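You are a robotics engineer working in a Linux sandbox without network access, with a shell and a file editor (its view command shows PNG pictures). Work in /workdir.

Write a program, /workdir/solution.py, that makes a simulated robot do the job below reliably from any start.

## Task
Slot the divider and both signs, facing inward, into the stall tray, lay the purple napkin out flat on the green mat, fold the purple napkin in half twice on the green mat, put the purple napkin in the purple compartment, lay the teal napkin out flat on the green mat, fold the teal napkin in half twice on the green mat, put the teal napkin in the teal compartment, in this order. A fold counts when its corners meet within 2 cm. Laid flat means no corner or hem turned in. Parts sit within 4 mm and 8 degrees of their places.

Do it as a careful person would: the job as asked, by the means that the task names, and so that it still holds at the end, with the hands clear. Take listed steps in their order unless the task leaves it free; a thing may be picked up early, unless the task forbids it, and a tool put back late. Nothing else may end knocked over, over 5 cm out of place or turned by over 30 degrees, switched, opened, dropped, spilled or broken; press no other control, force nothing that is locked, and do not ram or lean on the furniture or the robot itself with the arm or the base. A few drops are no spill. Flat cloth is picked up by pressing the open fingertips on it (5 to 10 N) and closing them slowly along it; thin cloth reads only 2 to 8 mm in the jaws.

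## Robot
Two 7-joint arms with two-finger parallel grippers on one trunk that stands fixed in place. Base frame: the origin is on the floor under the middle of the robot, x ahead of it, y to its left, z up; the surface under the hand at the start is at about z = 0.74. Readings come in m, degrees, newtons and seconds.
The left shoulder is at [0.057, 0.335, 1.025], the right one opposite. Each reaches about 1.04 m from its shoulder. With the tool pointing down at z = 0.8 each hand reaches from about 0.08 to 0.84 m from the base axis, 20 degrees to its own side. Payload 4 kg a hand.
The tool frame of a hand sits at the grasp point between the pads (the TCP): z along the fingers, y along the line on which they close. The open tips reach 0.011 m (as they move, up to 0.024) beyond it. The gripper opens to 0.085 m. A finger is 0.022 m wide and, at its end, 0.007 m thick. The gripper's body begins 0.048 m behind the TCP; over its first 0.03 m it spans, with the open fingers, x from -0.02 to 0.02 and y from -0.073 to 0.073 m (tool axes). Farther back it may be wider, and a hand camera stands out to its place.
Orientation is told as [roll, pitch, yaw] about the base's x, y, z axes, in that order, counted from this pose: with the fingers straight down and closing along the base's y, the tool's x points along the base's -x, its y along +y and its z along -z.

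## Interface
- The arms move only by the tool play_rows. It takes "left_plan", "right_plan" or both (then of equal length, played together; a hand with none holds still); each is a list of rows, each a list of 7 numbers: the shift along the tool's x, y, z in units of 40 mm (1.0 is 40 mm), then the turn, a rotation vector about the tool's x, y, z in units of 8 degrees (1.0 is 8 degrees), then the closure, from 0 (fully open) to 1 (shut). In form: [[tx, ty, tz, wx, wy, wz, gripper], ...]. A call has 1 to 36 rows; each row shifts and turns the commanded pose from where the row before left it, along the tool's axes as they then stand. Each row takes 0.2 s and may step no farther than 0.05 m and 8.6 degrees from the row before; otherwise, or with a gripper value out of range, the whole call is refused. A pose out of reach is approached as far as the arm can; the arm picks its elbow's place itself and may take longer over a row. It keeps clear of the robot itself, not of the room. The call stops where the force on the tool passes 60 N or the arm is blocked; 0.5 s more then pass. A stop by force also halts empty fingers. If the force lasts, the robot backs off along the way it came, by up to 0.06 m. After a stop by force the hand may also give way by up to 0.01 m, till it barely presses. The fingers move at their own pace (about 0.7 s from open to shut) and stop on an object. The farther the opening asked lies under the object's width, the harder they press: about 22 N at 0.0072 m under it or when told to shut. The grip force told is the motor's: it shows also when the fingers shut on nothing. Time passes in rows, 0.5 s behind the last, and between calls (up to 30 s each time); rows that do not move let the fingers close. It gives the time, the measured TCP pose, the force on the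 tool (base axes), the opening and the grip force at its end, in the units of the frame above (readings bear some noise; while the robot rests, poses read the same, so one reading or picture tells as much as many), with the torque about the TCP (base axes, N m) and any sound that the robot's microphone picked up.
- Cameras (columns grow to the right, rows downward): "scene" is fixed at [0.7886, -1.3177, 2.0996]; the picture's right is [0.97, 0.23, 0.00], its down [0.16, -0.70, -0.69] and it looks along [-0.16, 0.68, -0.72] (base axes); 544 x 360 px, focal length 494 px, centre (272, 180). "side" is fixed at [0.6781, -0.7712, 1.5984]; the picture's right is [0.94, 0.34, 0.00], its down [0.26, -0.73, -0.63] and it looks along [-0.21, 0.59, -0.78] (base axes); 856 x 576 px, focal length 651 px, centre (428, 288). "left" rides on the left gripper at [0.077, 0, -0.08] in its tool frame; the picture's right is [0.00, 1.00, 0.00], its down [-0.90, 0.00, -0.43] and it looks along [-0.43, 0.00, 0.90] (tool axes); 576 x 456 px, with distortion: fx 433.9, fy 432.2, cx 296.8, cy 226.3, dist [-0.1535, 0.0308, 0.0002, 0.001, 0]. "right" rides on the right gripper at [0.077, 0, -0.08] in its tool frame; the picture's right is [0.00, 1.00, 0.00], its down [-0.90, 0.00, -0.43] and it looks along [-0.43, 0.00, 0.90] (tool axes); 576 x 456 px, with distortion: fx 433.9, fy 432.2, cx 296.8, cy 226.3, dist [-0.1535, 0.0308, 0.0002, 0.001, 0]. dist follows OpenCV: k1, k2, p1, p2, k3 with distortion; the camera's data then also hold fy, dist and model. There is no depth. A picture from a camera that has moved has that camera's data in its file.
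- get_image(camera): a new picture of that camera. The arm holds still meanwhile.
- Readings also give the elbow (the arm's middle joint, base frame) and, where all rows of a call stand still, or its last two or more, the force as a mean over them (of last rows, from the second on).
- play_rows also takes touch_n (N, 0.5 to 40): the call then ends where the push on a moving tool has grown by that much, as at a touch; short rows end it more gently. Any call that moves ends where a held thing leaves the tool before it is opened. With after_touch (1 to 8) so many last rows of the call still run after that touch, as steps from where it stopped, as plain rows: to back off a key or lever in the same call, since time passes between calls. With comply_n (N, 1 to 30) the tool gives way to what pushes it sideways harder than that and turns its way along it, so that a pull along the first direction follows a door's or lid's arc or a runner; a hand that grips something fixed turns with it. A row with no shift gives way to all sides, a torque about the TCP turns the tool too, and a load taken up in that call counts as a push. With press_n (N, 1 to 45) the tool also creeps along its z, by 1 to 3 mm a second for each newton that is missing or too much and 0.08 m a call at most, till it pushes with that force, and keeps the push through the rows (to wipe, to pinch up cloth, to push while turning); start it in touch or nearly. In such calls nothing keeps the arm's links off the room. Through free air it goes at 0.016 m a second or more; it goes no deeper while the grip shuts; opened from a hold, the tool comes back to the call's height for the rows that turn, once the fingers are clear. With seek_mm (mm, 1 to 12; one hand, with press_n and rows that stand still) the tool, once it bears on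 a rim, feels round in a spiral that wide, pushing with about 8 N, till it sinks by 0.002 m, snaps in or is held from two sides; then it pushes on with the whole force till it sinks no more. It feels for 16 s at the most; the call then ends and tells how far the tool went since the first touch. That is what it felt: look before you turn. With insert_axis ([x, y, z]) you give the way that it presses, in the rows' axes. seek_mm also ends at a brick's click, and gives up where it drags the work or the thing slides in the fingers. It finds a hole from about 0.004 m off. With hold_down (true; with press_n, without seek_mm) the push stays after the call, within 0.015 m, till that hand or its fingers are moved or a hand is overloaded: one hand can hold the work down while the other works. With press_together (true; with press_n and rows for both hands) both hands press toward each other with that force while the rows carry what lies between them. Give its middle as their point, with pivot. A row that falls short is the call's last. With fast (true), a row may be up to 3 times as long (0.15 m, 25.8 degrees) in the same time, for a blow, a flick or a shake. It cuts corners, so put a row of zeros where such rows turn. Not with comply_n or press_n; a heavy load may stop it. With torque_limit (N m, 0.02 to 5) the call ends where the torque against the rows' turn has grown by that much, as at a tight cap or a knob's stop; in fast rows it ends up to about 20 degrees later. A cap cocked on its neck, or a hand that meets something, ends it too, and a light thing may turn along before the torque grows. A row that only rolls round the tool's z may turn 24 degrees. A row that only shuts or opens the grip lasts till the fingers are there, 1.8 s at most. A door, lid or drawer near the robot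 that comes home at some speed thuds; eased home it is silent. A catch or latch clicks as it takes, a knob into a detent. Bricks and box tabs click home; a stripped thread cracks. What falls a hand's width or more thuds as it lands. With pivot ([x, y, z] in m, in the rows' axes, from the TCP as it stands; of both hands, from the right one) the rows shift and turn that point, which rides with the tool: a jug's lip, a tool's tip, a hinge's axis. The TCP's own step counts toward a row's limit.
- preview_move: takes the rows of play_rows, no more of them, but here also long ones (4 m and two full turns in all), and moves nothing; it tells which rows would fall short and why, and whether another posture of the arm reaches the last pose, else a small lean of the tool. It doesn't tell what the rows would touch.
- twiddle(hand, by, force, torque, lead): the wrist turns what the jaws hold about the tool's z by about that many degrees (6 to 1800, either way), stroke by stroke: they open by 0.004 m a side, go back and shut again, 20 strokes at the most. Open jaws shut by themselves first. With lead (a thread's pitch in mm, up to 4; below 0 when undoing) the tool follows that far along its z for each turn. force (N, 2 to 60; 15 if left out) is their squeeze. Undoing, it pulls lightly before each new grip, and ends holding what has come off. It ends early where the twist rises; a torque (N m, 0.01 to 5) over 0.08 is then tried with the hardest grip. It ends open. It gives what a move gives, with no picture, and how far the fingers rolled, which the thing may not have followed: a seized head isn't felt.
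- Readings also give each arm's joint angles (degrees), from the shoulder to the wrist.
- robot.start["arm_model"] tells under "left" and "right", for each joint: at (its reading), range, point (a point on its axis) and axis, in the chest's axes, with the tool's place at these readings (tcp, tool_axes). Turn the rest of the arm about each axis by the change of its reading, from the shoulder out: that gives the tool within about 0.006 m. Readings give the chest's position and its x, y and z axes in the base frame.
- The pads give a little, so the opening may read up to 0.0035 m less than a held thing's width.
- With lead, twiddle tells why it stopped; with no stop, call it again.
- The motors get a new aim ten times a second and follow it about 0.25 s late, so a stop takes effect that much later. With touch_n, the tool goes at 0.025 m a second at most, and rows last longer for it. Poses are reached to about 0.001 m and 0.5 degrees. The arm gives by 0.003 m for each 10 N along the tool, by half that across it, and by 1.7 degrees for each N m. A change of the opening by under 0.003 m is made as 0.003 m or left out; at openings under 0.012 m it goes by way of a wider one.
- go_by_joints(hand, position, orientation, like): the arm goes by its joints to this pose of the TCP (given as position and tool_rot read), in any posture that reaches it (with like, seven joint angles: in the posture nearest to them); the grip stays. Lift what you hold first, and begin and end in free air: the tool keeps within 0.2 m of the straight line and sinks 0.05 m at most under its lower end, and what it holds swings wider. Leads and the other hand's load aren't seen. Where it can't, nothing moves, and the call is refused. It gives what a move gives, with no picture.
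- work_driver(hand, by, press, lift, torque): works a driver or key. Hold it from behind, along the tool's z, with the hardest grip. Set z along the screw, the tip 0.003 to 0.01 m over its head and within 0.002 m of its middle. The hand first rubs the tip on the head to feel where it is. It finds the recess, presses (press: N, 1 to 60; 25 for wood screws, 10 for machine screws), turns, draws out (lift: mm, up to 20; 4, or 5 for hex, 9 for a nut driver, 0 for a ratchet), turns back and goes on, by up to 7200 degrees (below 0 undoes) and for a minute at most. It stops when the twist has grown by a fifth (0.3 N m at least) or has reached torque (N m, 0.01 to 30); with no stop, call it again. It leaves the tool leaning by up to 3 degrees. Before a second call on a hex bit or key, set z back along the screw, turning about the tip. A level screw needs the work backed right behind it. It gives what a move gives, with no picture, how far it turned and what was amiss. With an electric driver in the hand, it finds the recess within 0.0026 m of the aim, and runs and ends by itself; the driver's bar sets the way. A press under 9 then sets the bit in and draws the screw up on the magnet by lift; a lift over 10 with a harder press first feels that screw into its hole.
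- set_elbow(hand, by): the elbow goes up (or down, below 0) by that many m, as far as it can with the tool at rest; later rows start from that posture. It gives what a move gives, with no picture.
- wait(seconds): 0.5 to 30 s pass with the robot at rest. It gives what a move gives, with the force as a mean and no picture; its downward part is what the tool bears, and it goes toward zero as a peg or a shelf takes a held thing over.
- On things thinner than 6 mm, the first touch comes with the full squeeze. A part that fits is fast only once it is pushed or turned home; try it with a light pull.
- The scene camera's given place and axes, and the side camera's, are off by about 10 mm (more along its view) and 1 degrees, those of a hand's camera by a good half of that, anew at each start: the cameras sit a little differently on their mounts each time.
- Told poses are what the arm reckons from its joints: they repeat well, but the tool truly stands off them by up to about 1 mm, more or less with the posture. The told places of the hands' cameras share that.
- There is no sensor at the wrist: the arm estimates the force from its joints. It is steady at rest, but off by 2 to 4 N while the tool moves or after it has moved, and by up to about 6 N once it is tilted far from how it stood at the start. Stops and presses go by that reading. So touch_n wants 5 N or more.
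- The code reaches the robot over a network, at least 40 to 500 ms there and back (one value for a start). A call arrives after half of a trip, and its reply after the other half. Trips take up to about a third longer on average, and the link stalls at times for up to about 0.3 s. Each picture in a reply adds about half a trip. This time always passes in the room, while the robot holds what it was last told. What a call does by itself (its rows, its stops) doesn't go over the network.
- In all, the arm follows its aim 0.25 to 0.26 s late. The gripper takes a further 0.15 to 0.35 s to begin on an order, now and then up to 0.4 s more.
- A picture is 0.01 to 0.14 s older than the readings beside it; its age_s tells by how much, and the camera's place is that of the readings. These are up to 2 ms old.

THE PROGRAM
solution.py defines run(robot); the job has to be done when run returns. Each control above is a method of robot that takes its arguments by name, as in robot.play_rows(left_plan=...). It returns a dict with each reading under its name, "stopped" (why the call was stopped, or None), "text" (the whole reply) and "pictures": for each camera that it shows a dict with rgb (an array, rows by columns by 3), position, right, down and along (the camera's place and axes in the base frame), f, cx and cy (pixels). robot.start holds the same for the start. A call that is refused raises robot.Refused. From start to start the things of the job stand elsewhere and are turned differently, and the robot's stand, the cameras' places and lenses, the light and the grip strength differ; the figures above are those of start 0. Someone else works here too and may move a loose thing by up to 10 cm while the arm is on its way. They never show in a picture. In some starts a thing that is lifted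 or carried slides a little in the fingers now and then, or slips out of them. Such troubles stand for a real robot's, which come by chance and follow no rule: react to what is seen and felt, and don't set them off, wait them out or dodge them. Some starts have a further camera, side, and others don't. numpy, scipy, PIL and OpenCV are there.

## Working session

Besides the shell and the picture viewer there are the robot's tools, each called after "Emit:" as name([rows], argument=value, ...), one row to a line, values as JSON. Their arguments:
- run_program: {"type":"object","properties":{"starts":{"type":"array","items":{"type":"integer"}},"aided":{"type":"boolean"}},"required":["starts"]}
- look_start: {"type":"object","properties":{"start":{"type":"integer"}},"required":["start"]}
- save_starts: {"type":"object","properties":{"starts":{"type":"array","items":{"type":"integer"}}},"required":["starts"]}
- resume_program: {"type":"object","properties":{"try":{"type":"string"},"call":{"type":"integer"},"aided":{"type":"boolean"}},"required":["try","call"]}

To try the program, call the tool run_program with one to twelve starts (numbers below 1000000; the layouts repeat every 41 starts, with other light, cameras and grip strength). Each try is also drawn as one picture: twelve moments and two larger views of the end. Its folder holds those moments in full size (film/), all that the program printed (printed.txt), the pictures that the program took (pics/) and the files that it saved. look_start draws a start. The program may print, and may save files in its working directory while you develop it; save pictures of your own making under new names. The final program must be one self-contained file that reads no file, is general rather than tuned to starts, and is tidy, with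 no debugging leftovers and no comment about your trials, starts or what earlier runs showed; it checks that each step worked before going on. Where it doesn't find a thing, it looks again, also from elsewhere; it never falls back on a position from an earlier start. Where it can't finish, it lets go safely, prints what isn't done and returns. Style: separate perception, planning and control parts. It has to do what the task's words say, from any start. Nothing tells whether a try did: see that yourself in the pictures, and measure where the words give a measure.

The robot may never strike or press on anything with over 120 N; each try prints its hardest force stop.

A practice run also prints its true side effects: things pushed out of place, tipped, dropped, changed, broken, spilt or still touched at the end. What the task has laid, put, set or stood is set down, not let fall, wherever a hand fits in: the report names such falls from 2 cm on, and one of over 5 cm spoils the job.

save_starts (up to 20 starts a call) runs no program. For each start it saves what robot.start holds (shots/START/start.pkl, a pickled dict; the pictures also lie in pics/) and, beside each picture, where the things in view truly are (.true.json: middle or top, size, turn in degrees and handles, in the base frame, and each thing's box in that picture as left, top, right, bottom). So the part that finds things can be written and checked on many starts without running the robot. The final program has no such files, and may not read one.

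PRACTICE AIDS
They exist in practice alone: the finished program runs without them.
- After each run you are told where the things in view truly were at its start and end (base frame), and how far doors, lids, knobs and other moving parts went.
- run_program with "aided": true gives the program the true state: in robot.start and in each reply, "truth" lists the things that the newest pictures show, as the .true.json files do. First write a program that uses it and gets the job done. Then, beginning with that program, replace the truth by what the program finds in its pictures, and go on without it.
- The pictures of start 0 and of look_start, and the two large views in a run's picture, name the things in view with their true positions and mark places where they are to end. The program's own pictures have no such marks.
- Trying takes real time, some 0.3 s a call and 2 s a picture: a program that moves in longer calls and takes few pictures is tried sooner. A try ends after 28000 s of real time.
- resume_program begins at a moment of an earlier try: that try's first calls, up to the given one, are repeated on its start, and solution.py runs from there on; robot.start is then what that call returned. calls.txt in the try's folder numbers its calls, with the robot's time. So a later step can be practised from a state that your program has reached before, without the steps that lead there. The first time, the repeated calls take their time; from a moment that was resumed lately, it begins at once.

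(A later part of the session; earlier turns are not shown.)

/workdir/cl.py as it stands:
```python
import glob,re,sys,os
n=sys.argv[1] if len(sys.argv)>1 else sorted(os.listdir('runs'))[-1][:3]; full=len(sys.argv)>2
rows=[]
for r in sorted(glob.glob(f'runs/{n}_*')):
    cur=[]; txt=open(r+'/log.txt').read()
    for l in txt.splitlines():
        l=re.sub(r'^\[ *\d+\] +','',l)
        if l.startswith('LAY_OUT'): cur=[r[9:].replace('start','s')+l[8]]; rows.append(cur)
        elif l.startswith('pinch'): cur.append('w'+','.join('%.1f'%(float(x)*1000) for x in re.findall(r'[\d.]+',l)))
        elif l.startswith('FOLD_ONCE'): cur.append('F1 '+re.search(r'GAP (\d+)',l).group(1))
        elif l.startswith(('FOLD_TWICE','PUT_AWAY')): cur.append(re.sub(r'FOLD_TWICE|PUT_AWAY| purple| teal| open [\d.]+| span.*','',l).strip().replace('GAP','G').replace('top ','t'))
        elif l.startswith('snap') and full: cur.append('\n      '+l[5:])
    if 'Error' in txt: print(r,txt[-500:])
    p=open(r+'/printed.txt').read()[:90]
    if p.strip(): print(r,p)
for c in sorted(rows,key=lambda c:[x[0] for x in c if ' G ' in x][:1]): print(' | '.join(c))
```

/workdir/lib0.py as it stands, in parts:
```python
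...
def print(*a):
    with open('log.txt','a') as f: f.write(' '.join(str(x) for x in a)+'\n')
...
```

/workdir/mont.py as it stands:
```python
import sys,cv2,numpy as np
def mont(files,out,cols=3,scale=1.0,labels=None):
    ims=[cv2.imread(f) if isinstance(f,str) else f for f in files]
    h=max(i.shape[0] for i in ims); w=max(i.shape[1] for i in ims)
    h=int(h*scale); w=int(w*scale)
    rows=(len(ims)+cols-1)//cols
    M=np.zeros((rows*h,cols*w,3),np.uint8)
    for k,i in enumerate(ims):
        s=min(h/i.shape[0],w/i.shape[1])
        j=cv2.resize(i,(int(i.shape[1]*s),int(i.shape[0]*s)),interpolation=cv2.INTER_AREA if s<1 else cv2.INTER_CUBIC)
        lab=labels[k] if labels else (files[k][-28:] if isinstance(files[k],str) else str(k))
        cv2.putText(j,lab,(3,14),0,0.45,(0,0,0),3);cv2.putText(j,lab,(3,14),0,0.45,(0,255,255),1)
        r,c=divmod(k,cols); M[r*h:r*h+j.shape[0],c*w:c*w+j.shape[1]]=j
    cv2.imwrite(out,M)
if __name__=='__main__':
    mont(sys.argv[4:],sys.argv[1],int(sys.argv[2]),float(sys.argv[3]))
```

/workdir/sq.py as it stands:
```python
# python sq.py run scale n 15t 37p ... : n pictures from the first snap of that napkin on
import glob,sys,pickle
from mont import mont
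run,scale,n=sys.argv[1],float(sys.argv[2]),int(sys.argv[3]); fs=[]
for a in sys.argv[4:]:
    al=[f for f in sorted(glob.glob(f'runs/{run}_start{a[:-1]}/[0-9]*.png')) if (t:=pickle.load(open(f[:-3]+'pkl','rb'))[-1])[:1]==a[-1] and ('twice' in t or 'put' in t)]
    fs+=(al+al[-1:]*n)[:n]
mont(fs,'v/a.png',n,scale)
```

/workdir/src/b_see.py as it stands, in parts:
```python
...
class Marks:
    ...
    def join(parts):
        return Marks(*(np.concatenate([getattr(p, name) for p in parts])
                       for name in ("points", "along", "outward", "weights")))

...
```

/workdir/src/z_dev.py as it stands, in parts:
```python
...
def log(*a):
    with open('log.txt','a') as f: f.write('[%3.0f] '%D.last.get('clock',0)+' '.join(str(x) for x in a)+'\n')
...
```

Emit:
run_program(starts=[1,2,3,4,5,6,7,8,13,15,18,37], aided=true)

```text
start 1: the program ran to its end; ended at 421 s after 168 calls; force stops 0; side effects: none; picture: runs/031_start1/film.png
truly, at the start (base frame, m): plywood divider middle [0.662, -0.141, 0.767], turned -115.0 degrees; stall sign middle [0.643, -0.079, 0.776], turned -115.0 degrees; stall sign middle [0.602, -0.166, 0.776], turned -115.0 degrees; purple napkin middle [0.37, 0.29, 0.74], its own corners [[0.23, 0.43, 0.74], [0.23, 0.15, 0.74], [0.51, 0.15, 0.74], [0.51, 0.43, 0.74]], 100% lying open; green mat top [0.4, -0.035, 0.74], turned -90.0 degrees; purple compartment top [0.33, -0.37, 0.745], turned -90.0 degrees; teal napkin middle [0.67, 0.29, 0.74], its own corners [[0.53, 0.43, 0.74], [0.53, 0.15, 0.74], [0.81, 0.15, 0.74], [0.81, 0.43, 0.74]], 100% lying open; teal compartment top [0.521, -0.37, 0.745], turned -90.0 degrees; sign block middle [0.642, -0.132, 0.75], turned -115.0 degrees; stall tray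 middle [0.435, -0.37, 0.757], turned -90.0 degrees
truly, at the end (base frame, m): plywood divider middle [0.663, -0.141, 0.767], turned -115.0 degrees; stall sign middle [0.643, -0.079, 0.776], turned -115.0 degrees; stall sign middle [0.603, -0.166, 0.776], turned -115.0 degrees; purple napkin middle [0.353, -0.363, 0.755], its own corners [[0.245, -0.345, 0.745], [0.282, -0.324, 0.75], [0.405, -0.256, 0.785], [0.386, -0.288, 0.783]], 26% lying open; green mat top [0.4, -0.035, 0.74], turned -90.0 degrees; purple compartment top [0.33, -0.37, 0.745], turned -90.0 degrees; teal napkin middle [0.521, -0.39, 0.75], its own corners [[0.452, -0.342, 0.747], [0.474, -0.331, 0.745], [0.457, -0.326, 0.745], [0.467, -0.319, 0.746]], 20% lying open; teal compartment top [0.521, -0.37, 0.745], turned -90.0 degrees; stall tray middle [0.435, -0.37, 0.757], turned -90.0 degrees

start 2: the program ran to its end; ended at 398 s after 178 calls; force stops 0; side effects: none; picture: runs/031_start2/film.png
truly, at the start (base frame, m): plywood divider middle [0.657, -0.111, 0.767], turned -81.0 degrees; stall sign middle [0.606, -0.07, 0.776], turned -81.0 degrees; stall sign middle [0.62, -0.165, 0.776], turned -81.0 degrees; purple napkin middle [0.37, 0.29, 0.74], its own corners [[0.23, 0.43, 0.74], [0.23, 0.15, 0.74], [0.51, 0.15, 0.74], [0.51, 0.43, 0.74]], 100% lying open; green mat top [0.4, -0.035, 0.74], turned -90.0 degrees; purple compartment top [0.331, -0.37, 0.745], turned -90.0 degrees; teal napkin middle [0.67, 0.29, 0.74], its own corners [[0.53, 0.43, 0.74], [0.53, 0.15, 0.74], [0.81, 0.15, 0.74], [0.81, 0.43, 0.74]], 100% lying open; teal compartment top [0.522, -0.37, 0.745], turned -90.0 degrees; stall tray middle [0.435, -0.37, 0.757], turned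 -90.0 degrees; sign block middle [0.635, -0.115, 0.75], turned -81.0 degrees
truly, at the end (base frame, m): plywood divider middle [0.657, -0.111, 0.767], turned -81.0 degrees; stall sign middle [0.606, -0.07, 0.776], turned -81.0 degrees; stall sign middle [0.62, -0.165, 0.776], turned -81.0 degrees; purple napkin middle [0.329, -0.386, 0.75], its own corners [[0.251, -0.343, 0.746], [0.28, -0.325, 0.745], [0.263, -0.322, 0.745], [0.264, -0.322, 0.746]], 21% lying open; purple compartment top [0.331, -0.37, 0.745], turned -90.0 degrees; teal napkin middle [0.516, -0.35, 0.757], its own corners [[0.422, -0.35, 0.746], [0.447, -0.359, 0.746], [0.468, -0.278, 0.769], [0.451, -0.279, 0.779]], 26% lying open; teal compartment top [0.522, -0.37, 0.745], turned -90.0 degrees; stall tray middle [0.435, -0.37, 0.757], turned -90.0 degrees

start 3: the program ran to its end; ended at 399 s after 168 calls; force stops 0; side effects: none; picture: runs/031_start3/film.png
truly, at the start (base frame, m): plywood divider middle [0.665, -0.106, 0.767], turned -82.0 degrees; stall sign middle [0.614, -0.065, 0.776], turned -82.0 degrees; stall sign middle [0.628, -0.16, 0.776], turned -82.0 degrees; purple napkin middle [0.37, 0.29, 0.74], its own corners [[0.23, 0.43, 0.74], [0.23, 0.15, 0.74], [0.51, 0.15, 0.74], [0.51, 0.43, 0.74]], 100% lying open; green mat top [0.4, -0.035, 0.74], turned -90.0 degrees; purple compartment top [0.331, -0.37, 0.745], turned -90.0 degrees; teal napkin middle [0.67, 0.29, 0.74], its own corners [[0.53, 0.43, 0.74], [0.53, 0.15, 0.74], [0.81, 0.15, 0.74], [0.81, 0.43, 0.74]], 100% lying open; teal compartment top [0.522, -0.37, 0.745], turned -90.0 degrees; stall tray middle [0.435, -0.37, 0.757], turned -90.0 degrees; sign block middle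 [0.643, -0.109, 0.75], turned -82.0 degrees
truly, at the end (base frame, m): plywood divider middle [0.665, -0.106, 0.767], turned -82.0 degrees; stall sign middle [0.614, -0.065, 0.776], turned -82.0 degrees; stall sign middle [0.628, -0.16, 0.776], turned -82.0 degrees; purple napkin middle [0.332, -0.388, 0.75], its own corners [[0.257, -0.344, 0.746], [0.279, -0.322, 0.745], [0.274, -0.314, 0.746], [0.268, -0.327, 0.746]], 21% lying open; green mat top [0.4, -0.035, 0.74], turned -90.0 degrees; purple compartment top [0.331, -0.37, 0.745], turned -90.0 degrees; teal napkin middle [0.504, -0.365, 0.756], its own corners [[0.452, -0.32, 0.749], [0.476, -0.313, 0.745], [0.478, -0.292, 0.75], [0.473, -0.301, 0.749]], 18% lying open; teal compartment top [0.522, -0.37, 0.745], turned -90.0 degrees; stall tray middle [0.435, -0.37, 0.757], turned -90.0 degrees

start 4: the program ran to its end; ended at 402 s after 174 calls; force stops 0; side effects: none; picture: runs/031_start4/film.png
truly, at the start (base frame, m): plywood divider middle [0.662, 0.003, 0.767], turned -88.0 degrees; stall sign middle [0.617, 0.05, 0.776], turned -88.0 degrees; stall sign middle [0.619, -0.046, 0.776], turned -88.0 degrees; purple napkin middle [0.37, 0.39, 0.74], its own corners [[0.23, 0.53, 0.74], [0.23, 0.25, 0.74], [0.51, 0.25, 0.74], [0.51, 0.53, 0.74]], 100% lying open; green mat top [0.4, 0.065, 0.74], turned -90.0 degrees; purple compartment top [0.33, -0.27, 0.745], turned -90.0 degrees; teal napkin middle [0.67, 0.39, 0.74], its own corners [[0.53, 0.53, 0.74], [0.53, 0.25, 0.74], [0.81, 0.25, 0.74], [0.81, 0.53, 0.74]], 100% lying open; teal compartment top [0.521, -0.27, 0.745], turned -90.0 degrees; sign block middle [0.64, 0.003, 0.75], turned -88.0 degrees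; stall tray middle [0.435, -0.27, 0.757], turned -90.0 degrees
truly, at the end (base frame, m): plywood divider middle [0.662, 0.003, 0.767], turned -88.0 degrees; stall sign middle [0.617, 0.05, 0.776], turned -88.0 degrees; stall sign middle [0.619, -0.046, 0.776], turned -88.0 degrees; purple napkin middle [0.331, -0.236, 0.761], its own corners [[0.238, -0.235, 0.748], [0.238, -0.25, 0.753], [0.261, -0.17, 0.779], [0.314, -0.176, 0.782]], 24% lying open; green mat top [0.4, 0.065, 0.74], turned -90.0 degrees; purple compartment top [0.331, -0.272, 0.745], turned -90.0 degrees; teal napkin middle [0.514, -0.246, 0.76], its own corners [[0.461, -0.243, 0.745], [0.494, -0.24, 0.745], [0.465, -0.153, 0.753], [0.488, -0.147, 0.775]], 24% lying open; teal compartment top [0.522, -0.271, 0.745], turned -90.0 degrees; stall tray middle [0.435, -0.272, 0.757], turned -90.0 degrees

start 5: the program ran to its end; ended at 380 s after 169 calls; force stops 0; side effects: none; picture: runs/031_start5/film.png
truly, at the start (base frame, m): plywood divider middle [0.711, -0.045, 0.767], turned -85.0 degrees; stall sign middle [0.663, -0.002, 0.776], turned -85.0 degrees; stall sign middle [0.671, -0.097, 0.776], turned -85.0 degrees; purple napkin middle [0.42, 0.34, 0.74], its own corners [[0.28, 0.48, 0.74], [0.28, 0.2, 0.74], [0.56, 0.2, 0.74], [0.56, 0.48, 0.74]], 100% lying open; green mat top [0.45, 0.015, 0.74], turned -90.0 degrees; purple compartment top [0.38, -0.32, 0.745], turned -90.0 degrees; teal napkin middle [0.72, 0.34, 0.74], its own corners [[0.58, 0.48, 0.74], [0.58, 0.2, 0.74], [0.86, 0.2, 0.74], [0.86, 0.48, 0.74]], 100% lying open; teal compartment top [0.571, -0.32, 0.745], turned -90.0 degrees; sign block middle [0.689, -0.047, 0.75],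 turned -85.0 degrees; stall tray middle [0.485, -0.32, 0.757], turned -90.0 degrees
truly, at the end (base frame, m): plywood divider middle [0.711, -0.045, 0.767], turned -85.0 degrees; stall sign middle [0.663, -0.002, 0.776], turned -85.0 degrees; stall sign middle [0.671, -0.097, 0.776], turned -85.0 degrees; purple napkin middle [0.401, -0.34, 0.749], its own corners [[0.345, -0.281, 0.755], [0.36, -0.289, 0.745], [0.353, -0.272, 0.745], [0.354, -0.263, 0.754]], 20% lying open; green mat top [0.45, 0.015, 0.74], turned -90.0 degrees; purple compartment top [0.381, -0.32, 0.745], turned -90.0 degrees; teal napkin middle [0.581, -0.289, 0.76], its own corners [[0.523, -0.401, 0.745], [0.544, -0.361, 0.762], [0.497, -0.206, 0.747], [0.533, -0.179, 0.745]], 35% lying open; teal compartment top [0.572, -0.32, 0.745], turned -90.0 degrees; stall tray middle [0.485, -0.32, 0.757], turned -90.0 degrees

start 6: the program ran to its end; ended at 394 s after 171 calls; force stops 0; side effects: none; picture: runs/031_start6/film.png
truly, at the start (base frame, m): plywood divider middle [0.662, -0.104, 0.767], turned -91.0 degrees; stall sign middle [0.619, -0.055, 0.776], turned -91.0 degrees; stall sign middle [0.617, -0.151, 0.776], turned -91.0 degrees; purple napkin middle [0.37, 0.29, 0.74], its own corners [[0.23, 0.43, 0.74], [0.23, 0.15, 0.74], [0.51, 0.15, 0.74], [0.51, 0.43, 0.74]], 100% lying open; green mat top [0.4, -0.035, 0.74], turned -90.0 degrees; purple compartment top [0.331, -0.37, 0.745], turned -90.0 degrees; teal napkin middle [0.67, 0.29, 0.74], its own corners [[0.53, 0.43, 0.74], [0.53, 0.15, 0.74], [0.81, 0.15, 0.74], [0.81, 0.43, 0.74]], 100% lying open; teal compartment top [0.522, -0.37, 0.745], turned -90.0 degrees; stall tray middle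 [0.435, -0.37, 0.757], turned -90.0 degrees; sign block middle [0.64, -0.103, 0.75], turned -91.0 degrees
truly, at the end (base frame, m): plywood divider middle [0.662, -0.104, 0.767], turned -91.0 degrees; stall sign middle [0.619, -0.055, 0.776], turned -91.0 degrees; stall sign middle [0.617, -0.151, 0.776], turned -91.0 degrees; purple napkin middle [0.349, -0.384, 0.75], its own corners [[0.293, -0.32, 0.752], [0.284, -0.334, 0.752], [0.304, -0.298, 0.751], [0.296, -0.315, 0.75]], 22% lying open; green mat top [0.4, -0.035, 0.74], turned -90.0 degrees; purple compartment top [0.331, -0.37, 0.745], turned -90.0 degrees; teal napkin middle [0.534, -0.388, 0.751], its own corners [[0.479, -0.317, 0.752], [0.476, -0.332, 0.748], [0.477, -0.316, 0.745], [0.485, -0.311, 0.751]], 20% lying open; teal compartment top [0.522, -0.37, 0.745], turned -90.0 degrees; stall tray middle [0.435, -0.37, 0.757], turned -90.0 degrees

start 7: the program ran to its end; ended at 400 s after 166 calls; force stops 0; side effects: none; picture: runs/031_start7/film.png
truly, at the start (base frame, m): plywood divider middle [0.657, -0.096, 0.767], turned -82.0 degrees; stall sign middle [0.607, -0.054, 0.776], turned -82.0 degrees; stall sign middle [0.62, -0.149, 0.776], turned -82.0 degrees; purple napkin middle [0.37, 0.29, 0.74], its own corners [[0.23, 0.43, 0.74], [0.23, 0.15, 0.74], [0.51, 0.15, 0.74], [0.51, 0.43, 0.74]], 100% lying open; green mat top [0.4, -0.035, 0.74], turned -90.0 degrees; purple compartment top [0.33, -0.37, 0.745], turned -90.0 degrees; teal napkin middle [0.67, 0.29, 0.74], its own corners [[0.53, 0.43, 0.74], [0.53, 0.15, 0.74], [0.81, 0.15, 0.74], [0.81, 0.43, 0.74]], 100% lying open; teal compartment top [0.521, -0.37, 0.745], turned -90.0 degrees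; sign block middle [0.635, -0.099, 0.75], turned -82.0 degrees; stall tray middle [0.435, -0.37, 0.757], turned -90.0 degrees
truly, at the end (base frame, m): plywood divider middle [0.657, -0.096, 0.767], turned -82.0 degrees; stall sign middle [0.607, -0.054, 0.776], turned -82.0 degrees; stall sign middle [0.62, -0.149, 0.776], turned -82.0 degrees; purple napkin middle [0.344, -0.357, 0.755], its own corners [[0.244, -0.358, 0.745], [0.255, -0.372, 0.745], [0.304, -0.267, 0.78], [0.339, -0.286, 0.785]], 26% lying open; green mat top [0.4, -0.035, 0.74], turned -90.0 degrees; purple compartment top [0.331, -0.37, 0.745], turned -90.0 degrees; teal napkin middle [0.521, -0.393, 0.75], its own corners [[0.444, -0.345, 0.746], [0.463, -0.332, 0.745], [0.458, -0.334, 0.746], [0.457, -0.332, 0.746]], 20% lying open; teal compartment top [0.522, -0.37, 0.745], turned -90.0 degrees; stall tray middle [0.435, -0.37, 0.757], turned -90.0 degrees

start 8: the program ran to its end; ended at 360 s after 168 calls; force stops 0; side effects: none; picture: runs/031_start8/film.png
truly, at the start (base frame, m): plywood divider middle [0.715, -0.056, 0.767], turned -96.0 degrees; stall sign middle [0.676, -0.003, 0.776], turned -96.0 degrees; stall sign middle [0.666, -0.099, 0.776], turned -96.0 degrees; purple napkin middle [0.42, 0.34, 0.74], its own corners [[0.28, 0.48, 0.74], [0.28, 0.2, 0.74], [0.56, 0.2, 0.74], [0.56, 0.48, 0.74]], 100% lying open; green mat top [0.45, 0.015, 0.74], turned -90.0 degrees; purple compartment top [0.381, -0.32, 0.745], turned -90.0 degrees; teal napkin middle [0.72, 0.34, 0.74], its own corners [[0.58, 0.48, 0.74], [0.58, 0.2, 0.74], [0.86, 0.2, 0.74], [0.86, 0.48, 0.74]], 100% lying open; teal compartment top [0.572, -0.32, 0.745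], turned -90.0 degrees; stall tray middle [0.485, -0.32, 0.757], turned -90.0 degrees; sign block middle [0.693, -0.054, 0.75], turned -96.0 degrees
truly, at the end (base frame, m): plywood divider middle [0.715, -0.056, 0.767], turned -96.0 degrees; stall sign middle [0.676, -0.003, 0.776], turned -96.0 degrees; stall sign middle [0.666, -0.099, 0.776], turned -96.0 degrees; purple napkin middle [0.382, -0.341, 0.751], its own corners [[0.312, -0.29, 0.747], [0.328, -0.281, 0.745], [0.32, -0.275, 0.745], [0.322, -0.273, 0.746]], 20% lying open; green mat top [0.45, 0.015, 0.74], turned -90.0 degrees; purple compartment top [0.381, -0.32, 0.745], turned -90.0 degrees; teal napkin middle [0.57, -0.342, 0.75], its own corners [[0.496, -0.298, 0.746], [0.508, -0.288, 0.745], [0.508, -0.27, 0.745], [0.514, -0.275, 0.747]], 20% lying open; teal compartment top [0.572, -0.32, 0.745], turned -90.0 degrees; stall tray middle [0.485, -0.32, 0.757], turned -90.0 degrees

start 13: the program ran to its end; ended at 366 s after 170 calls; force stops 0; side effects: none; picture: runs/031_start13/film.png
truly, at the start (base frame, m): plywood divider middle [0.667, -0.008, 0.767], turned -96.0 degrees; stall sign middle [0.628, 0.044, 0.776], turned -96.0 degrees; stall sign middle [0.619, -0.051, 0.776], turned -96.0 degrees; purple napkin middle [0.37, 0.39, 0.74], its own corners [[0.23, 0.53, 0.74], [0.23, 0.25, 0.74], [0.51, 0.25, 0.74], [0.51, 0.53, 0.74]], 100% lying open; green mat top [0.4, 0.065, 0.74], turned -90.0 degrees; purple compartment top [0.33, -0.27, 0.745], turned -90.0 degrees; teal napkin middle [0.67, 0.39, 0.74], its own corners [[0.53, 0.53, 0.74], [0.53, 0.25, 0.74], [0.81, 0.25, 0.74], [0.81, 0.53, 0.74]], 100% lying open; teal compartment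 top [0.521, -0.27, 0.745], turned -90.0 degrees; stall tray middle [0.435, -0.27, 0.757], turned -90.0 degrees; sign block middle [0.645, -0.006, 0.75], turned -96.0 degrees
truly, at the end (base frame, m): plywood divider middle [0.667, -0.008, 0.767], turned -96.0 degrees; stall sign middle [0.628, 0.044, 0.776], turned -96.0 degrees; stall sign middle [0.619, -0.051, 0.776], turned -96.0 degrees; purple napkin middle [0.321, -0.259, 0.757], its own corners [[0.241, -0.248, 0.75], [0.298, -0.2, 0.745], [0.295, -0.178, 0.755], [0.284, -0.181, 0.75]], 20% lying open; green mat top [0.4, 0.065, 0.74], turned -90.0 degrees; purple compartment top [0.331, -0.27, 0.745], turned -90.0 degrees; teal napkin middle [0.509, -0.258, 0.76], its own corners [[0.458, -0.225, 0.755], [0.516, -0.21, 0.753], [0.465, -0.179, 0.754], [0.452, -0.193, 0.753]], 15% lying open; teal compartment top [0.522, -0.27, 0.745], turned -90.0 degrees; stall tray middle [0.435, -0.27, 0.757], turned -90.0 degrees

start 15: the program ran to its end; ended at 366 s after 166 calls; force stops 0; side effects: none; picture: runs/031_start15/film.png
truly, at the start (base frame, m): plywood divider middle [0.663, -0.05, 0.767], turned -104.0 degrees; stall sign middle [0.631, 0.007, 0.776], turned -104.0 degrees; stall sign middle [0.609, -0.087, 0.776], turned -104.0 degrees; purple napkin middle [0.37, 0.34, 0.74], its own corners [[0.23, 0.48, 0.74], [0.23, 0.2, 0.74], [0.51, 0.2, 0.74], [0.51, 0.48, 0.74]], 100% lying open; green mat top [0.4, 0.015, 0.74], turned -90.0 degrees; purple compartment top [0.331, -0.32, 0.745], turned -90.0 degrees; teal napkin middle [0.67, 0.34, 0.74], its own corners [[0.53, 0.48, 0.74], [0.53, 0.2, 0.74], [0.81, 0.2, 0.74], [0.81, 0.48, 0.74]], 100% lying open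; teal compartment top [0.522, -0.32, 0.745], turned -90.0 degrees; sign block middle [0.641, -0.045, 0.75], turned -104.0 degrees; stall tray middle [0.435, -0.32, 0.757], turned -90.0 degrees
truly, at the end (base frame, m): plywood divider middle [0.663, -0.05, 0.767], turned -104.0 degrees; stall sign middle [0.631, 0.007, 0.776], turned -104.0 degrees; stall sign middle [0.609, -0.087, 0.776], turned -104.0 degrees; purple napkin middle [0.337, -0.319, 0.752], its own corners [[0.256, -0.289, 0.745], [0.289, -0.268, 0.745], [0.296, -0.238, 0.745], [0.291, -0.241, 0.745]], 21% lying open; green mat top [0.4, 0.015, 0.74], turned -90.0 degrees; purple compartment top [0.331, -0.32, 0.745], turned -90.0 degrees; teal napkin middle [0.518, -0.306, 0.757], its own corners [[0.425, -0.316, 0.746], [0.442, -0.322, 0.745], [0.452, -0.229, 0.748], [0.459, -0.225, 0.776]], 25% lying open; teal compartment top [0.522, -0.32, 0.745], turned -90.0 degrees; stall tray middle [0.435, -0.32, 0.757], turned -90.0 degrees

start 18: the program ran to its end; ended at 389 s after 173 calls; force stops 0; side effects: none; picture: runs/031_start18/film.png
truly, at the start (base frame, m): plywood divider middle [0.712, 0.155, 0.767], turned -90.0 degrees; stall sign middle [0.668, 0.203, 0.776], turned -90.0 degrees; stall sign middle [0.668, 0.107, 0.776], turned -90.0 degrees; purple napkin middle [0.42, 0.54, 0.74], its own corners [[0.28, 0.68, 0.74], [0.28, 0.4, 0.74], [0.56, 0.4, 0.74], [0.56, 0.68, 0.74]], 100% lying open; green mat top [0.45, 0.215, 0.74], turned -90.0 degrees; purple compartment top [0.381, -0.12, 0.745], turned -90.0 degrees; teal napkin middle [0.72, 0.54, 0.74], its own corners [[0.58, 0.68, 0.74], [0.58, 0.4, 0.74], [0.86, 0.4, 0.74], [0.86, 0.68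, 0.74]], 100% lying open; teal compartment top [0.572, -0.12, 0.745], turned -90.0 degrees; stall tray middle [0.485, -0.12, 0.757], turned -90.0 degrees
truly, at the end (base frame, m): plywood divider middle [0.712, 0.155, 0.767], turned -90.0 degrees; stall sign middle [0.668, 0.203, 0.776], turned -90.0 degrees; stall sign middle [0.668, 0.107, 0.776], turned -90.0 degrees; purple napkin middle [0.392, -0.141, 0.752], its own corners [[0.342, -0.074, 0.753], [0.335, -0.093, 0.745], [0.338, -0.068, 0.745], [0.342, -0.063, 0.755]], 20% lying open; green mat top [0.45, 0.215, 0.74], turned -90.0 degrees; purple compartment top [0.381, -0.12, 0.745], turned -90.0 degrees; teal napkin middle [0.583, -0.14, 0.749], its own corners [[0.521, -0.073, 0.747], [0.522, -0.079, 0.747], [0.533, -0.064, 0.746], [0.532, -0.064, 0.747]], 21% lying open; teal compartment top [0.572, -0.12, 0.745], turned -90.0 degrees

start 37: the program ran to its end; ended at 382 s after 168 calls; force stops 0; side effects: none; picture: runs/031_start37/film.png
truly, at the start (base frame, m): plywood divider middle [0.662, -0.095, 0.767], turned -90.0 degrees; stall sign middle [0.618, -0.047, 0.776], turned -90.0 degrees; stall sign middle [0.618, -0.143, 0.776], turned -90.0 degrees; purple napkin middle [0.37, 0.29, 0.74], its own corners [[0.23, 0.43, 0.74], [0.23, 0.15, 0.74], [0.51, 0.15, 0.74], [0.51, 0.43, 0.74]], 100% lying open; green mat top [0.4, -0.035, 0.74], turned -90.0 degrees; purple compartment top [0.331, -0.37, 0.745], turned -90.0 degrees; teal napkin middle [0.67, 0.29, 0.74], its own corners [[0.53, 0.43, 0.74], [0.53, 0.15, 0.74], [0.81, 0.15, 0.74], [0.81, 0.43, 0.74]], 100% lying open; teal compartment top [0.522, -0.37, 0.745], turned -90.0 degrees; stall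 tray middle [0.435, -0.37, 0.757], turned -90.0 degrees; sign block middle [0.64, -0.095, 0.75], turned -90.0 degrees
truly, at the end (base frame, m): plywood divider middle [0.662, -0.095, 0.767], turned -90.0 degrees; stall sign middle [0.618, -0.047, 0.776], turned -90.0 degrees; stall sign middle [0.618, -0.143, 0.776], turned -90.0 degrees; purple napkin middle [0.335, -0.404, 0.754], its own corners [[0.268, -0.359, 0.769], [0.249, -0.394, 0.751], [0.246, -0.384, 0.752], [0.278, -0.361, 0.753]], 21% lying open; green mat top [0.4, -0.035, 0.74], turned -90.0 degrees; purple compartment top [0.33, -0.37, 0.745], turned -90.0 degrees; teal napkin middle [0.534, -0.35, 0.766], its own corners [[0.475, -0.384, 0.749], [0.489, -0.363, 0.758], [0.42, -0.286, 0.782], [0.55, -0.222, 0.81]], 30% lying open; teal compartment top [0.521, -0.37, 0.745], turned -90.0 degrees; stall tray middle [0.434, -0.37, 0.757], turned -90.0 degrees
```

```bash
cd /workdir; python cl.py
```

```text
s1p | w2.0,2.0 | F1 5 | w1.7 | w2.8 | G (-69,-22,1) (-48,-18,2) (57,22,0) (59,18,22) t45 G 136 | w2.0 | l (-84,-41,5) (-47,-20,10) (75,47,45) (56,15,43) t51 G 187
s13p | w1.6,1.6 | F1 6 | w2.0 | w2.9 | G (-4,-4,1) (1,-4,0) (6,9,1) (-4,-1,1) t26 G 17 | w1.3 | m (-38,-46,11) (18,1,5) (15,23,15) (4,20,10) t62 G 88
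s37t | w1.6,1.9 | F1 2 | w1.6 | w1.9 | G (-51,-27,0) (-39,-29,0) (47,29,0) (43,27,0) t46 G 113 | w1.6 | c (-8,-70,9) (5,-49,18) (-63,27,42) (66,91,70) t81 G 188
s4t | w1.5,1.5 | F1 3 | w1.9 | w1.9 | G (-60,-23,0) (-48,-31,0) (46,33,0) (62,20,14) t51 G 130 | w1.5 | m (-16,-47,5) (16,-44,5) (-12,42,13) (10,48,35) t69 G 104
s6p | w3.2,1.6 | F1 4 | w1.6 | w1.6 | G (-5,-6,3) (-2,-7,1) (12,18,1) (-5,-5,2) t26 G 30 | w2.3 | c (-1,-3,12) (-10,-17,12) (9,18,11) (1,1,10) t39 G 41
s7t | w1.9,1.9 | F1 8 | w1.9 | w2.4 | G (-8,-3,6) (3,0,5) (4,1,5) (0,3,6) t26 G 13 | w1.9 | l (-11,-9,6) (7,3,5) (2,1,6) (1,3,6) t25 G 23
s1t | w1.7,2.0 | F1 6 | w1.7 | w2.5 | H (-8,0,8) (14,-13,0) (-4,4,3) (-2,11,3) t22 G 30 | w2.0 | l (-10,-12,7) (11,-1,5) (-5,3,5) (4,10,6) t28 G 27
s13t | w1.6,1.6 | F1 2 | w1.6 | w2.0 | H (-8,-9,3) (5,-5,0) (1,7,1) (1,8,2) t21 G 19 | w1.6 | m (-14,-23,15) (43,-8,13) (-7,22,14) (-20,8,13) t60 G 66
s18p | w1.6,1.6 | F1 5 | w1.6 | w2.4 | H (-10,-9,3) (10,-6,0) (6,9,0) (-6,4,0) t41 G 25 | w2.4 | c (2,0,13) (-4,-18,5) (-1,6,5) (2,11,15) t41 G 32
s3p | w1.5,2.0 | F1 1 | w2.0 | w2.0 | H (-9,-9,2) (4,-5,0) (4,10,1) (0,6,1) t24 G 24 | w1.5 | m (-12,-17,6) (9,4,5) (4,12,6) (-1,0,6) t31 G 34
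s6t | w1.6,1.6 | F1 2 | w1.6 | w2.3 | H (-4,-3,4) (0,-5,0) (3,5,0) (1,3,1) t29 G 12 | w3.2 | c (0,2,12) (-3,-13,8) (-2,3,5) (5,8,11) t40 G 23
s8p | w1.4,1.4 | F1 2 | w1.4 | w4.0 | H (-6,-5,8) (5,-5,6) (2,5,7) (-1,6,8) t41 G 14 | w2.5 | l (-8,-10,7) (7,-1,5) (0,4,5) (1,6,6) t40 G 19
s15p | w1.6,1.6 | F1 3 | w2.0 | w2.0 | I (-14,-16,2) (5,-1,1) (7,11,0) (0,7,1) t27 G 35 | w1.2 | m (-26,-29,5) (6,-9,5) (13,21,5) (8,18,5) t37 G 64
s18t | w2.0,1.6 | F1 3 | w2.0 | w2.0 | I (-6,-7,1) (0,-6,0) (5,7,0) (1,6,1) t26 G 18 | w2.0 | c (-6,-2,7) (-5,-8,7) (6,6,6) (5,6,7) t35 G 18
s2p | w2.0,2.0 | F1 1 | w2.0 | w2.0 | I (-6,-4,2) (6,-3,0) (-1,3,0) (1,5,1) t16 G 12 | w2.0 | l (-13,-15,6) (15,3,5) (-1,6,5) (0,6,6) t28 G 34
s3t | w2.0,2.0 | F1 1 | w2.5 | w2.0 | I (-7,-6,2) (1,-4,0) (5,9,0) (0,1,1) t23 G 20 | w1.3 | m (-15,-13,10) (6,-6,5) (7,14,11) (3,5,10) t59 G 36
s5p | w1.6,2.0 | F1 2 | w2.0 | w2.0 | I (-2,-9,4) (4,-2,0) (1,6,0) (-4,6,3) t34 G 16 | w2.4 | c (-8,-4,15) (7,-12,5) (0,4,5) (1,13,14) t30 G 28
s8t | w2.2,1.4 | F1 3 | w1.4 | w3.2 | I (-8,-8,2) (3,-5,0) (3,9,0) (2,4,2) t28 G 21 | w2.2 | l (-10,-15,6) (1,-5,5) (1,12,5) (7,7,7) t26 G 30
s15t | w1.6,1.6 | F1 5 | w1.6 | w2.0 | X (-20,-11,1) (-35,-41,0) (21,24,0) (33,29,0) t37 G 99 | w2.0 | m (-19,-42,6) (-2,-48,5) (7,44,8) (14,48,36) t51 G 103
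s2t | w1.6,2.0 | F1 1 | w1.6 | w2.0 | X (-27,-9,0) (-52,-57,10) (50,24,0) (28,41,10) t22 G 132 | w2.0 | l (-25,-33,6) (0,-42,6) (21,38,30) (3,37,39) t55 G 89
s37p | w1.6,1.6 | F1 2 | w2.9 | w1.9 | X (9,22,8) (-9,-22,0) (-6,-19,17) (7,20,2) t31 G 49 | w2.4 | c (7,15,29) (-11,-19,11) (-14,-9,12) (17,13,13) t50 G 43
s4p | w1.9,1.5 | F1 3 | w1.5 | w1.5 | X (-20,-2,5) (-44,-42,0) (11,27,0) (53,17,13) t43 G 115 | w0.9 | m (-22,-29,7) (-24,-44,13) (-4,35,37) (49,38,40) t72 G 114
s5t | w2.0,2.0 | F1 2 | w2.0 | w0.0 | X (-39,-49,0) (0,-26,24) (-5,-23,0) (45,98,0) t62 G 170 | w2.0 | c (-1,-114,5) (19,-74,22) (-27,80,7) (8,107,5) t51 G 48
s7p | w1.7,1.9 | F1 1 | w2.4 | w1.7 | X (-21,-2,7) (-44,-55,12) (12,35,0) (53,22,25) t51 G 126 | w1.9 | l (-41,-36,5) (-30,-51,5) (18,53,40) (53,34,45) t63 G 126
```

```bash
cd /workdir && cat > st.py <<'E'
import glob,re,sys,numpy as np
def K(l):
    k=np.array([[int(x) for x in m] for m in re.findall(r'\((-?\d+),(-?\d+),(-?\d+)\)',l)])[:4].astype(float); return k-k.mean(0)
def G(k): return np.linalg.norm(k[:,None]-k[None],axis=2).max()
f=lambda k,n=2:' '.join('(%3d,%3d)'%tuple(p[:2] if n==2 else p[[0,2]]*[1,-1]) for p in k)
rows=[]
for n in sys.argv[1:]:
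  for r in sorted(glob.glob(f'runs/{n}_*')):
    for l in open(r+'/log.txt'):
        if 'FOLD_TWICE' in l: a=K(l) if '(' in l else None; va=l.split('FOLD_TWICE')[1].split()[0]
        if 'snap stowpinch' in l: b=K(l)
        if 'snap stowhang' in l: c=K(l)
        if 'PUT_AWAY' in l and G(a)<26:
            d=K(l); rows.append((l.split('PUT_AWAY')[1].split()[0],r[5:].replace('_start','s'),va,'G%2d'%G(a),'pinch+',f(b-a),'G%2d'%G(b),'hang G%2d'%G(c),'end+',f(d-b),'G%2d'%G(d)))
for r in sorted(rows): print(*r)
E
python st.py 030 031
```

```text
a 030s15 D G14 pinch+ ( -4, -4) (  6,  3) (  0,  1) ( -1,  0) G19 hang G56 end+ ( -7,-10) (  4,  5) (  3,  4) (  0,  0) G35
a 030s2 F G13 pinch+ ( -1,  0) (  2,  0) (  0,  0) (  0,  0) G12 hang G18 end+ ( -5, -5) (  4,  5) (  0,  0) (  0,  0) G14
a 030s5 F G 9 pinch+ ( -2,  0) (  3,  1) (  0, -1) ( -1,  0) G10 hang G38 end+ ( -2, -1) (  2,  2) (  0,  0) (  0,  0) G13
a 030s6 F G10 pinch+ (  0,  3) (  2,  3) (  0, -2) ( -1, -4) G10 hang G42 end+ (-12,-13) (  2,  0) (  4,  6) (  5,  6) G21
c 031s18 H G24 pinch+ (  2,  1) ( -3, -2) (  0,  0) (  0,  0) G20 hang G47 end+ (  9,  7) (-10,-10) ( -6, -3) (  7,  6) G31
c 031s18 I G17 pinch+ ( -1,  0) ( -1,  0) (  0,  0) (  1,  0) G18 hang G49 end+ (  1,  4) ( -3, -3) (  0, -1) (  2,  0) G17
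c 031s5 I G15 pinch+ ( -2, -1) (  0, -1) (  1,  1) (  1,  1) G18 hang G73 end+ ( -4,  6) (  2, -9) ( -2, -3) (  3,  6) G27
c 031s6 H G11 pinch+ ( -1,  0) (  0,  0) (  0,  0) (  1,  0) G13 hang G60 end+ (  5,  5) ( -3, -7) ( -5, -2) (  2,  4) G22
g 030s2 D G 9 pinch+ (  0,  0) (  1,  0) (  0,  0) (  0,  0) G10 hang G38 end+ ( -8, -6) ( -8,  4) (  5,  1) ( 11,  1) G43
g 030s3 D G14 pinch+ ( -1, -1) (  0,  1) (  1,  0) (  0, -1) G13 hang G47 end+ (-18,-27) ( -5,-11) ( 11, 17) ( 12, 21) G55
g 030s37 D G12 pinch+ (  0, -5) (  0,  1) ( -1,  1) (  1,  1) G12 hang G21 end+ ( -4, -3) (  3,  3) (  1,  0) (  0,  0) G15
g 030s37 F G10 pinch+ (  0,  0) (  1,  0) ( -1,  0) ( -1,  0) G11 hang G21 end+ ( -3, -9) (  0, -2) (  2,  6) (  0,  5) G16
g 030s7 E G13 pinch+ (  1,  0) (  0,  0) (  0,  0) (  0,  0) G13 hang G33 end+ (-24,-17) (-11, -2) ( 17,  6) ( 17, 13) G59
g 030s7 F G11 pinch+ ( -1,  1) (  1,  1) (  0, -1) (  0, -1) G 9 hang G27 end+ ( -7,-10) (  6,  6) (  1,  2) (  0,  2) G19
g 030s8 D G17 pinch+ (  0,  0) (  1,  0) ( -1,  0) (  0,  0) G18 hang G23 end+ ( -7, -8) (  4,  6) (  1,  1) (  0,  0) G12
h 030s4 D G13 pinch+ ( -1,  0) (  1,  0) (  0,  0) (  0,  0) G15 hang G34 end+ ( -1, -2) (  3,  3) ( -2,  0) (  0, -1) G19
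h 030s4 F G 9 pinch+ (  0,  0) (  1,  0) (  0,  0) (  0,  0) G 9 hang G33 end+ (-15,-17) ( -9, -4) (  9, 13) ( 15,  8) G47
h 030s5 E G 5 pinch+ ( -1,  0) (  1, -1) (  0,  0) (  0,  0) G 8 hang G20 end+ ( -2, -5) (  3,  5) (  0,  0) ( -1, -1) G12
h 030s8 E G18 pinch+ ( -1,  0) (  0,  0) (  0,  0) (  0,  0) G19 hang G69 end+ ( -6, -8) (  4,  6) (  1,  2) (  0, -1) G16
l 031s2 I G12 pinch+ (  0,  0) (  0,  0) ( -1,  0) (  0,  0) G12 hang G34 end+ ( -8,-10) (  8,  6) (  1,  3) ( -1,  1) G33
l 031s7 G G12 pinch+ ( -1,  0) (  0,  0) (  0,  0) (  1,  0) G13 hang G19 end+ ( -1, -4) (  4,  3) ( -1,  1) (  0,  0) G21
l 031s8 H G12 pinch+ ( -1,  0) (  0,  0) (  0,  0) (  0,  0) G13 hang G22 end+ (  0, -5) (  2,  4) ( -2,  0) (  1,  0) G18
l 031s8 I G20 pinch+ ( -1, -2) (  0,  0) (  0,  1) (  0,  1) G23 hang G30 end+ (  0, -4) ( -2,  0) ( -2,  2) (  4,  2) G29
m 031s13 G G16 pinch+ ( -2,  1) (  2, -1) (  0,  0) (  0,  0) G16 hang G70 end+ (-32,-43) ( 15,  7) (  9, 15) (  8, 21) G87
m 031s13 H G19 pinch+ ( -1,  2) (  0, -2) (  0,  0) (  1,  0) G18 hang G52 end+ ( -5,-16) ( 37,  0) ( -9, 15) (-23,  0) G65
m 031s3 H G23 pinch+ ( -1,  0) ( -1, -2) (  1,  0) (  0,  1) G24 hang G41 end+ ( -2, -8) (  6, 12) ( -2,  3) ( -2, -7) G33
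m 031s3 I G19 pinch+ ( -1,  1) (  0, -1) (  0, -1) (  0,  0) G18 hang G22 end+ ( -7, -8) (  3,  0) (  0,  6) (  2,  3) G34
```

```bash
cd /workdir && python sq.py 031 0.5 7 2p 7t 6t 18t 3p && python -c "
from PIL import Image; print(Image.open('/workdir/v/a.png').size)"
```

```text
(2016, 1140)
```

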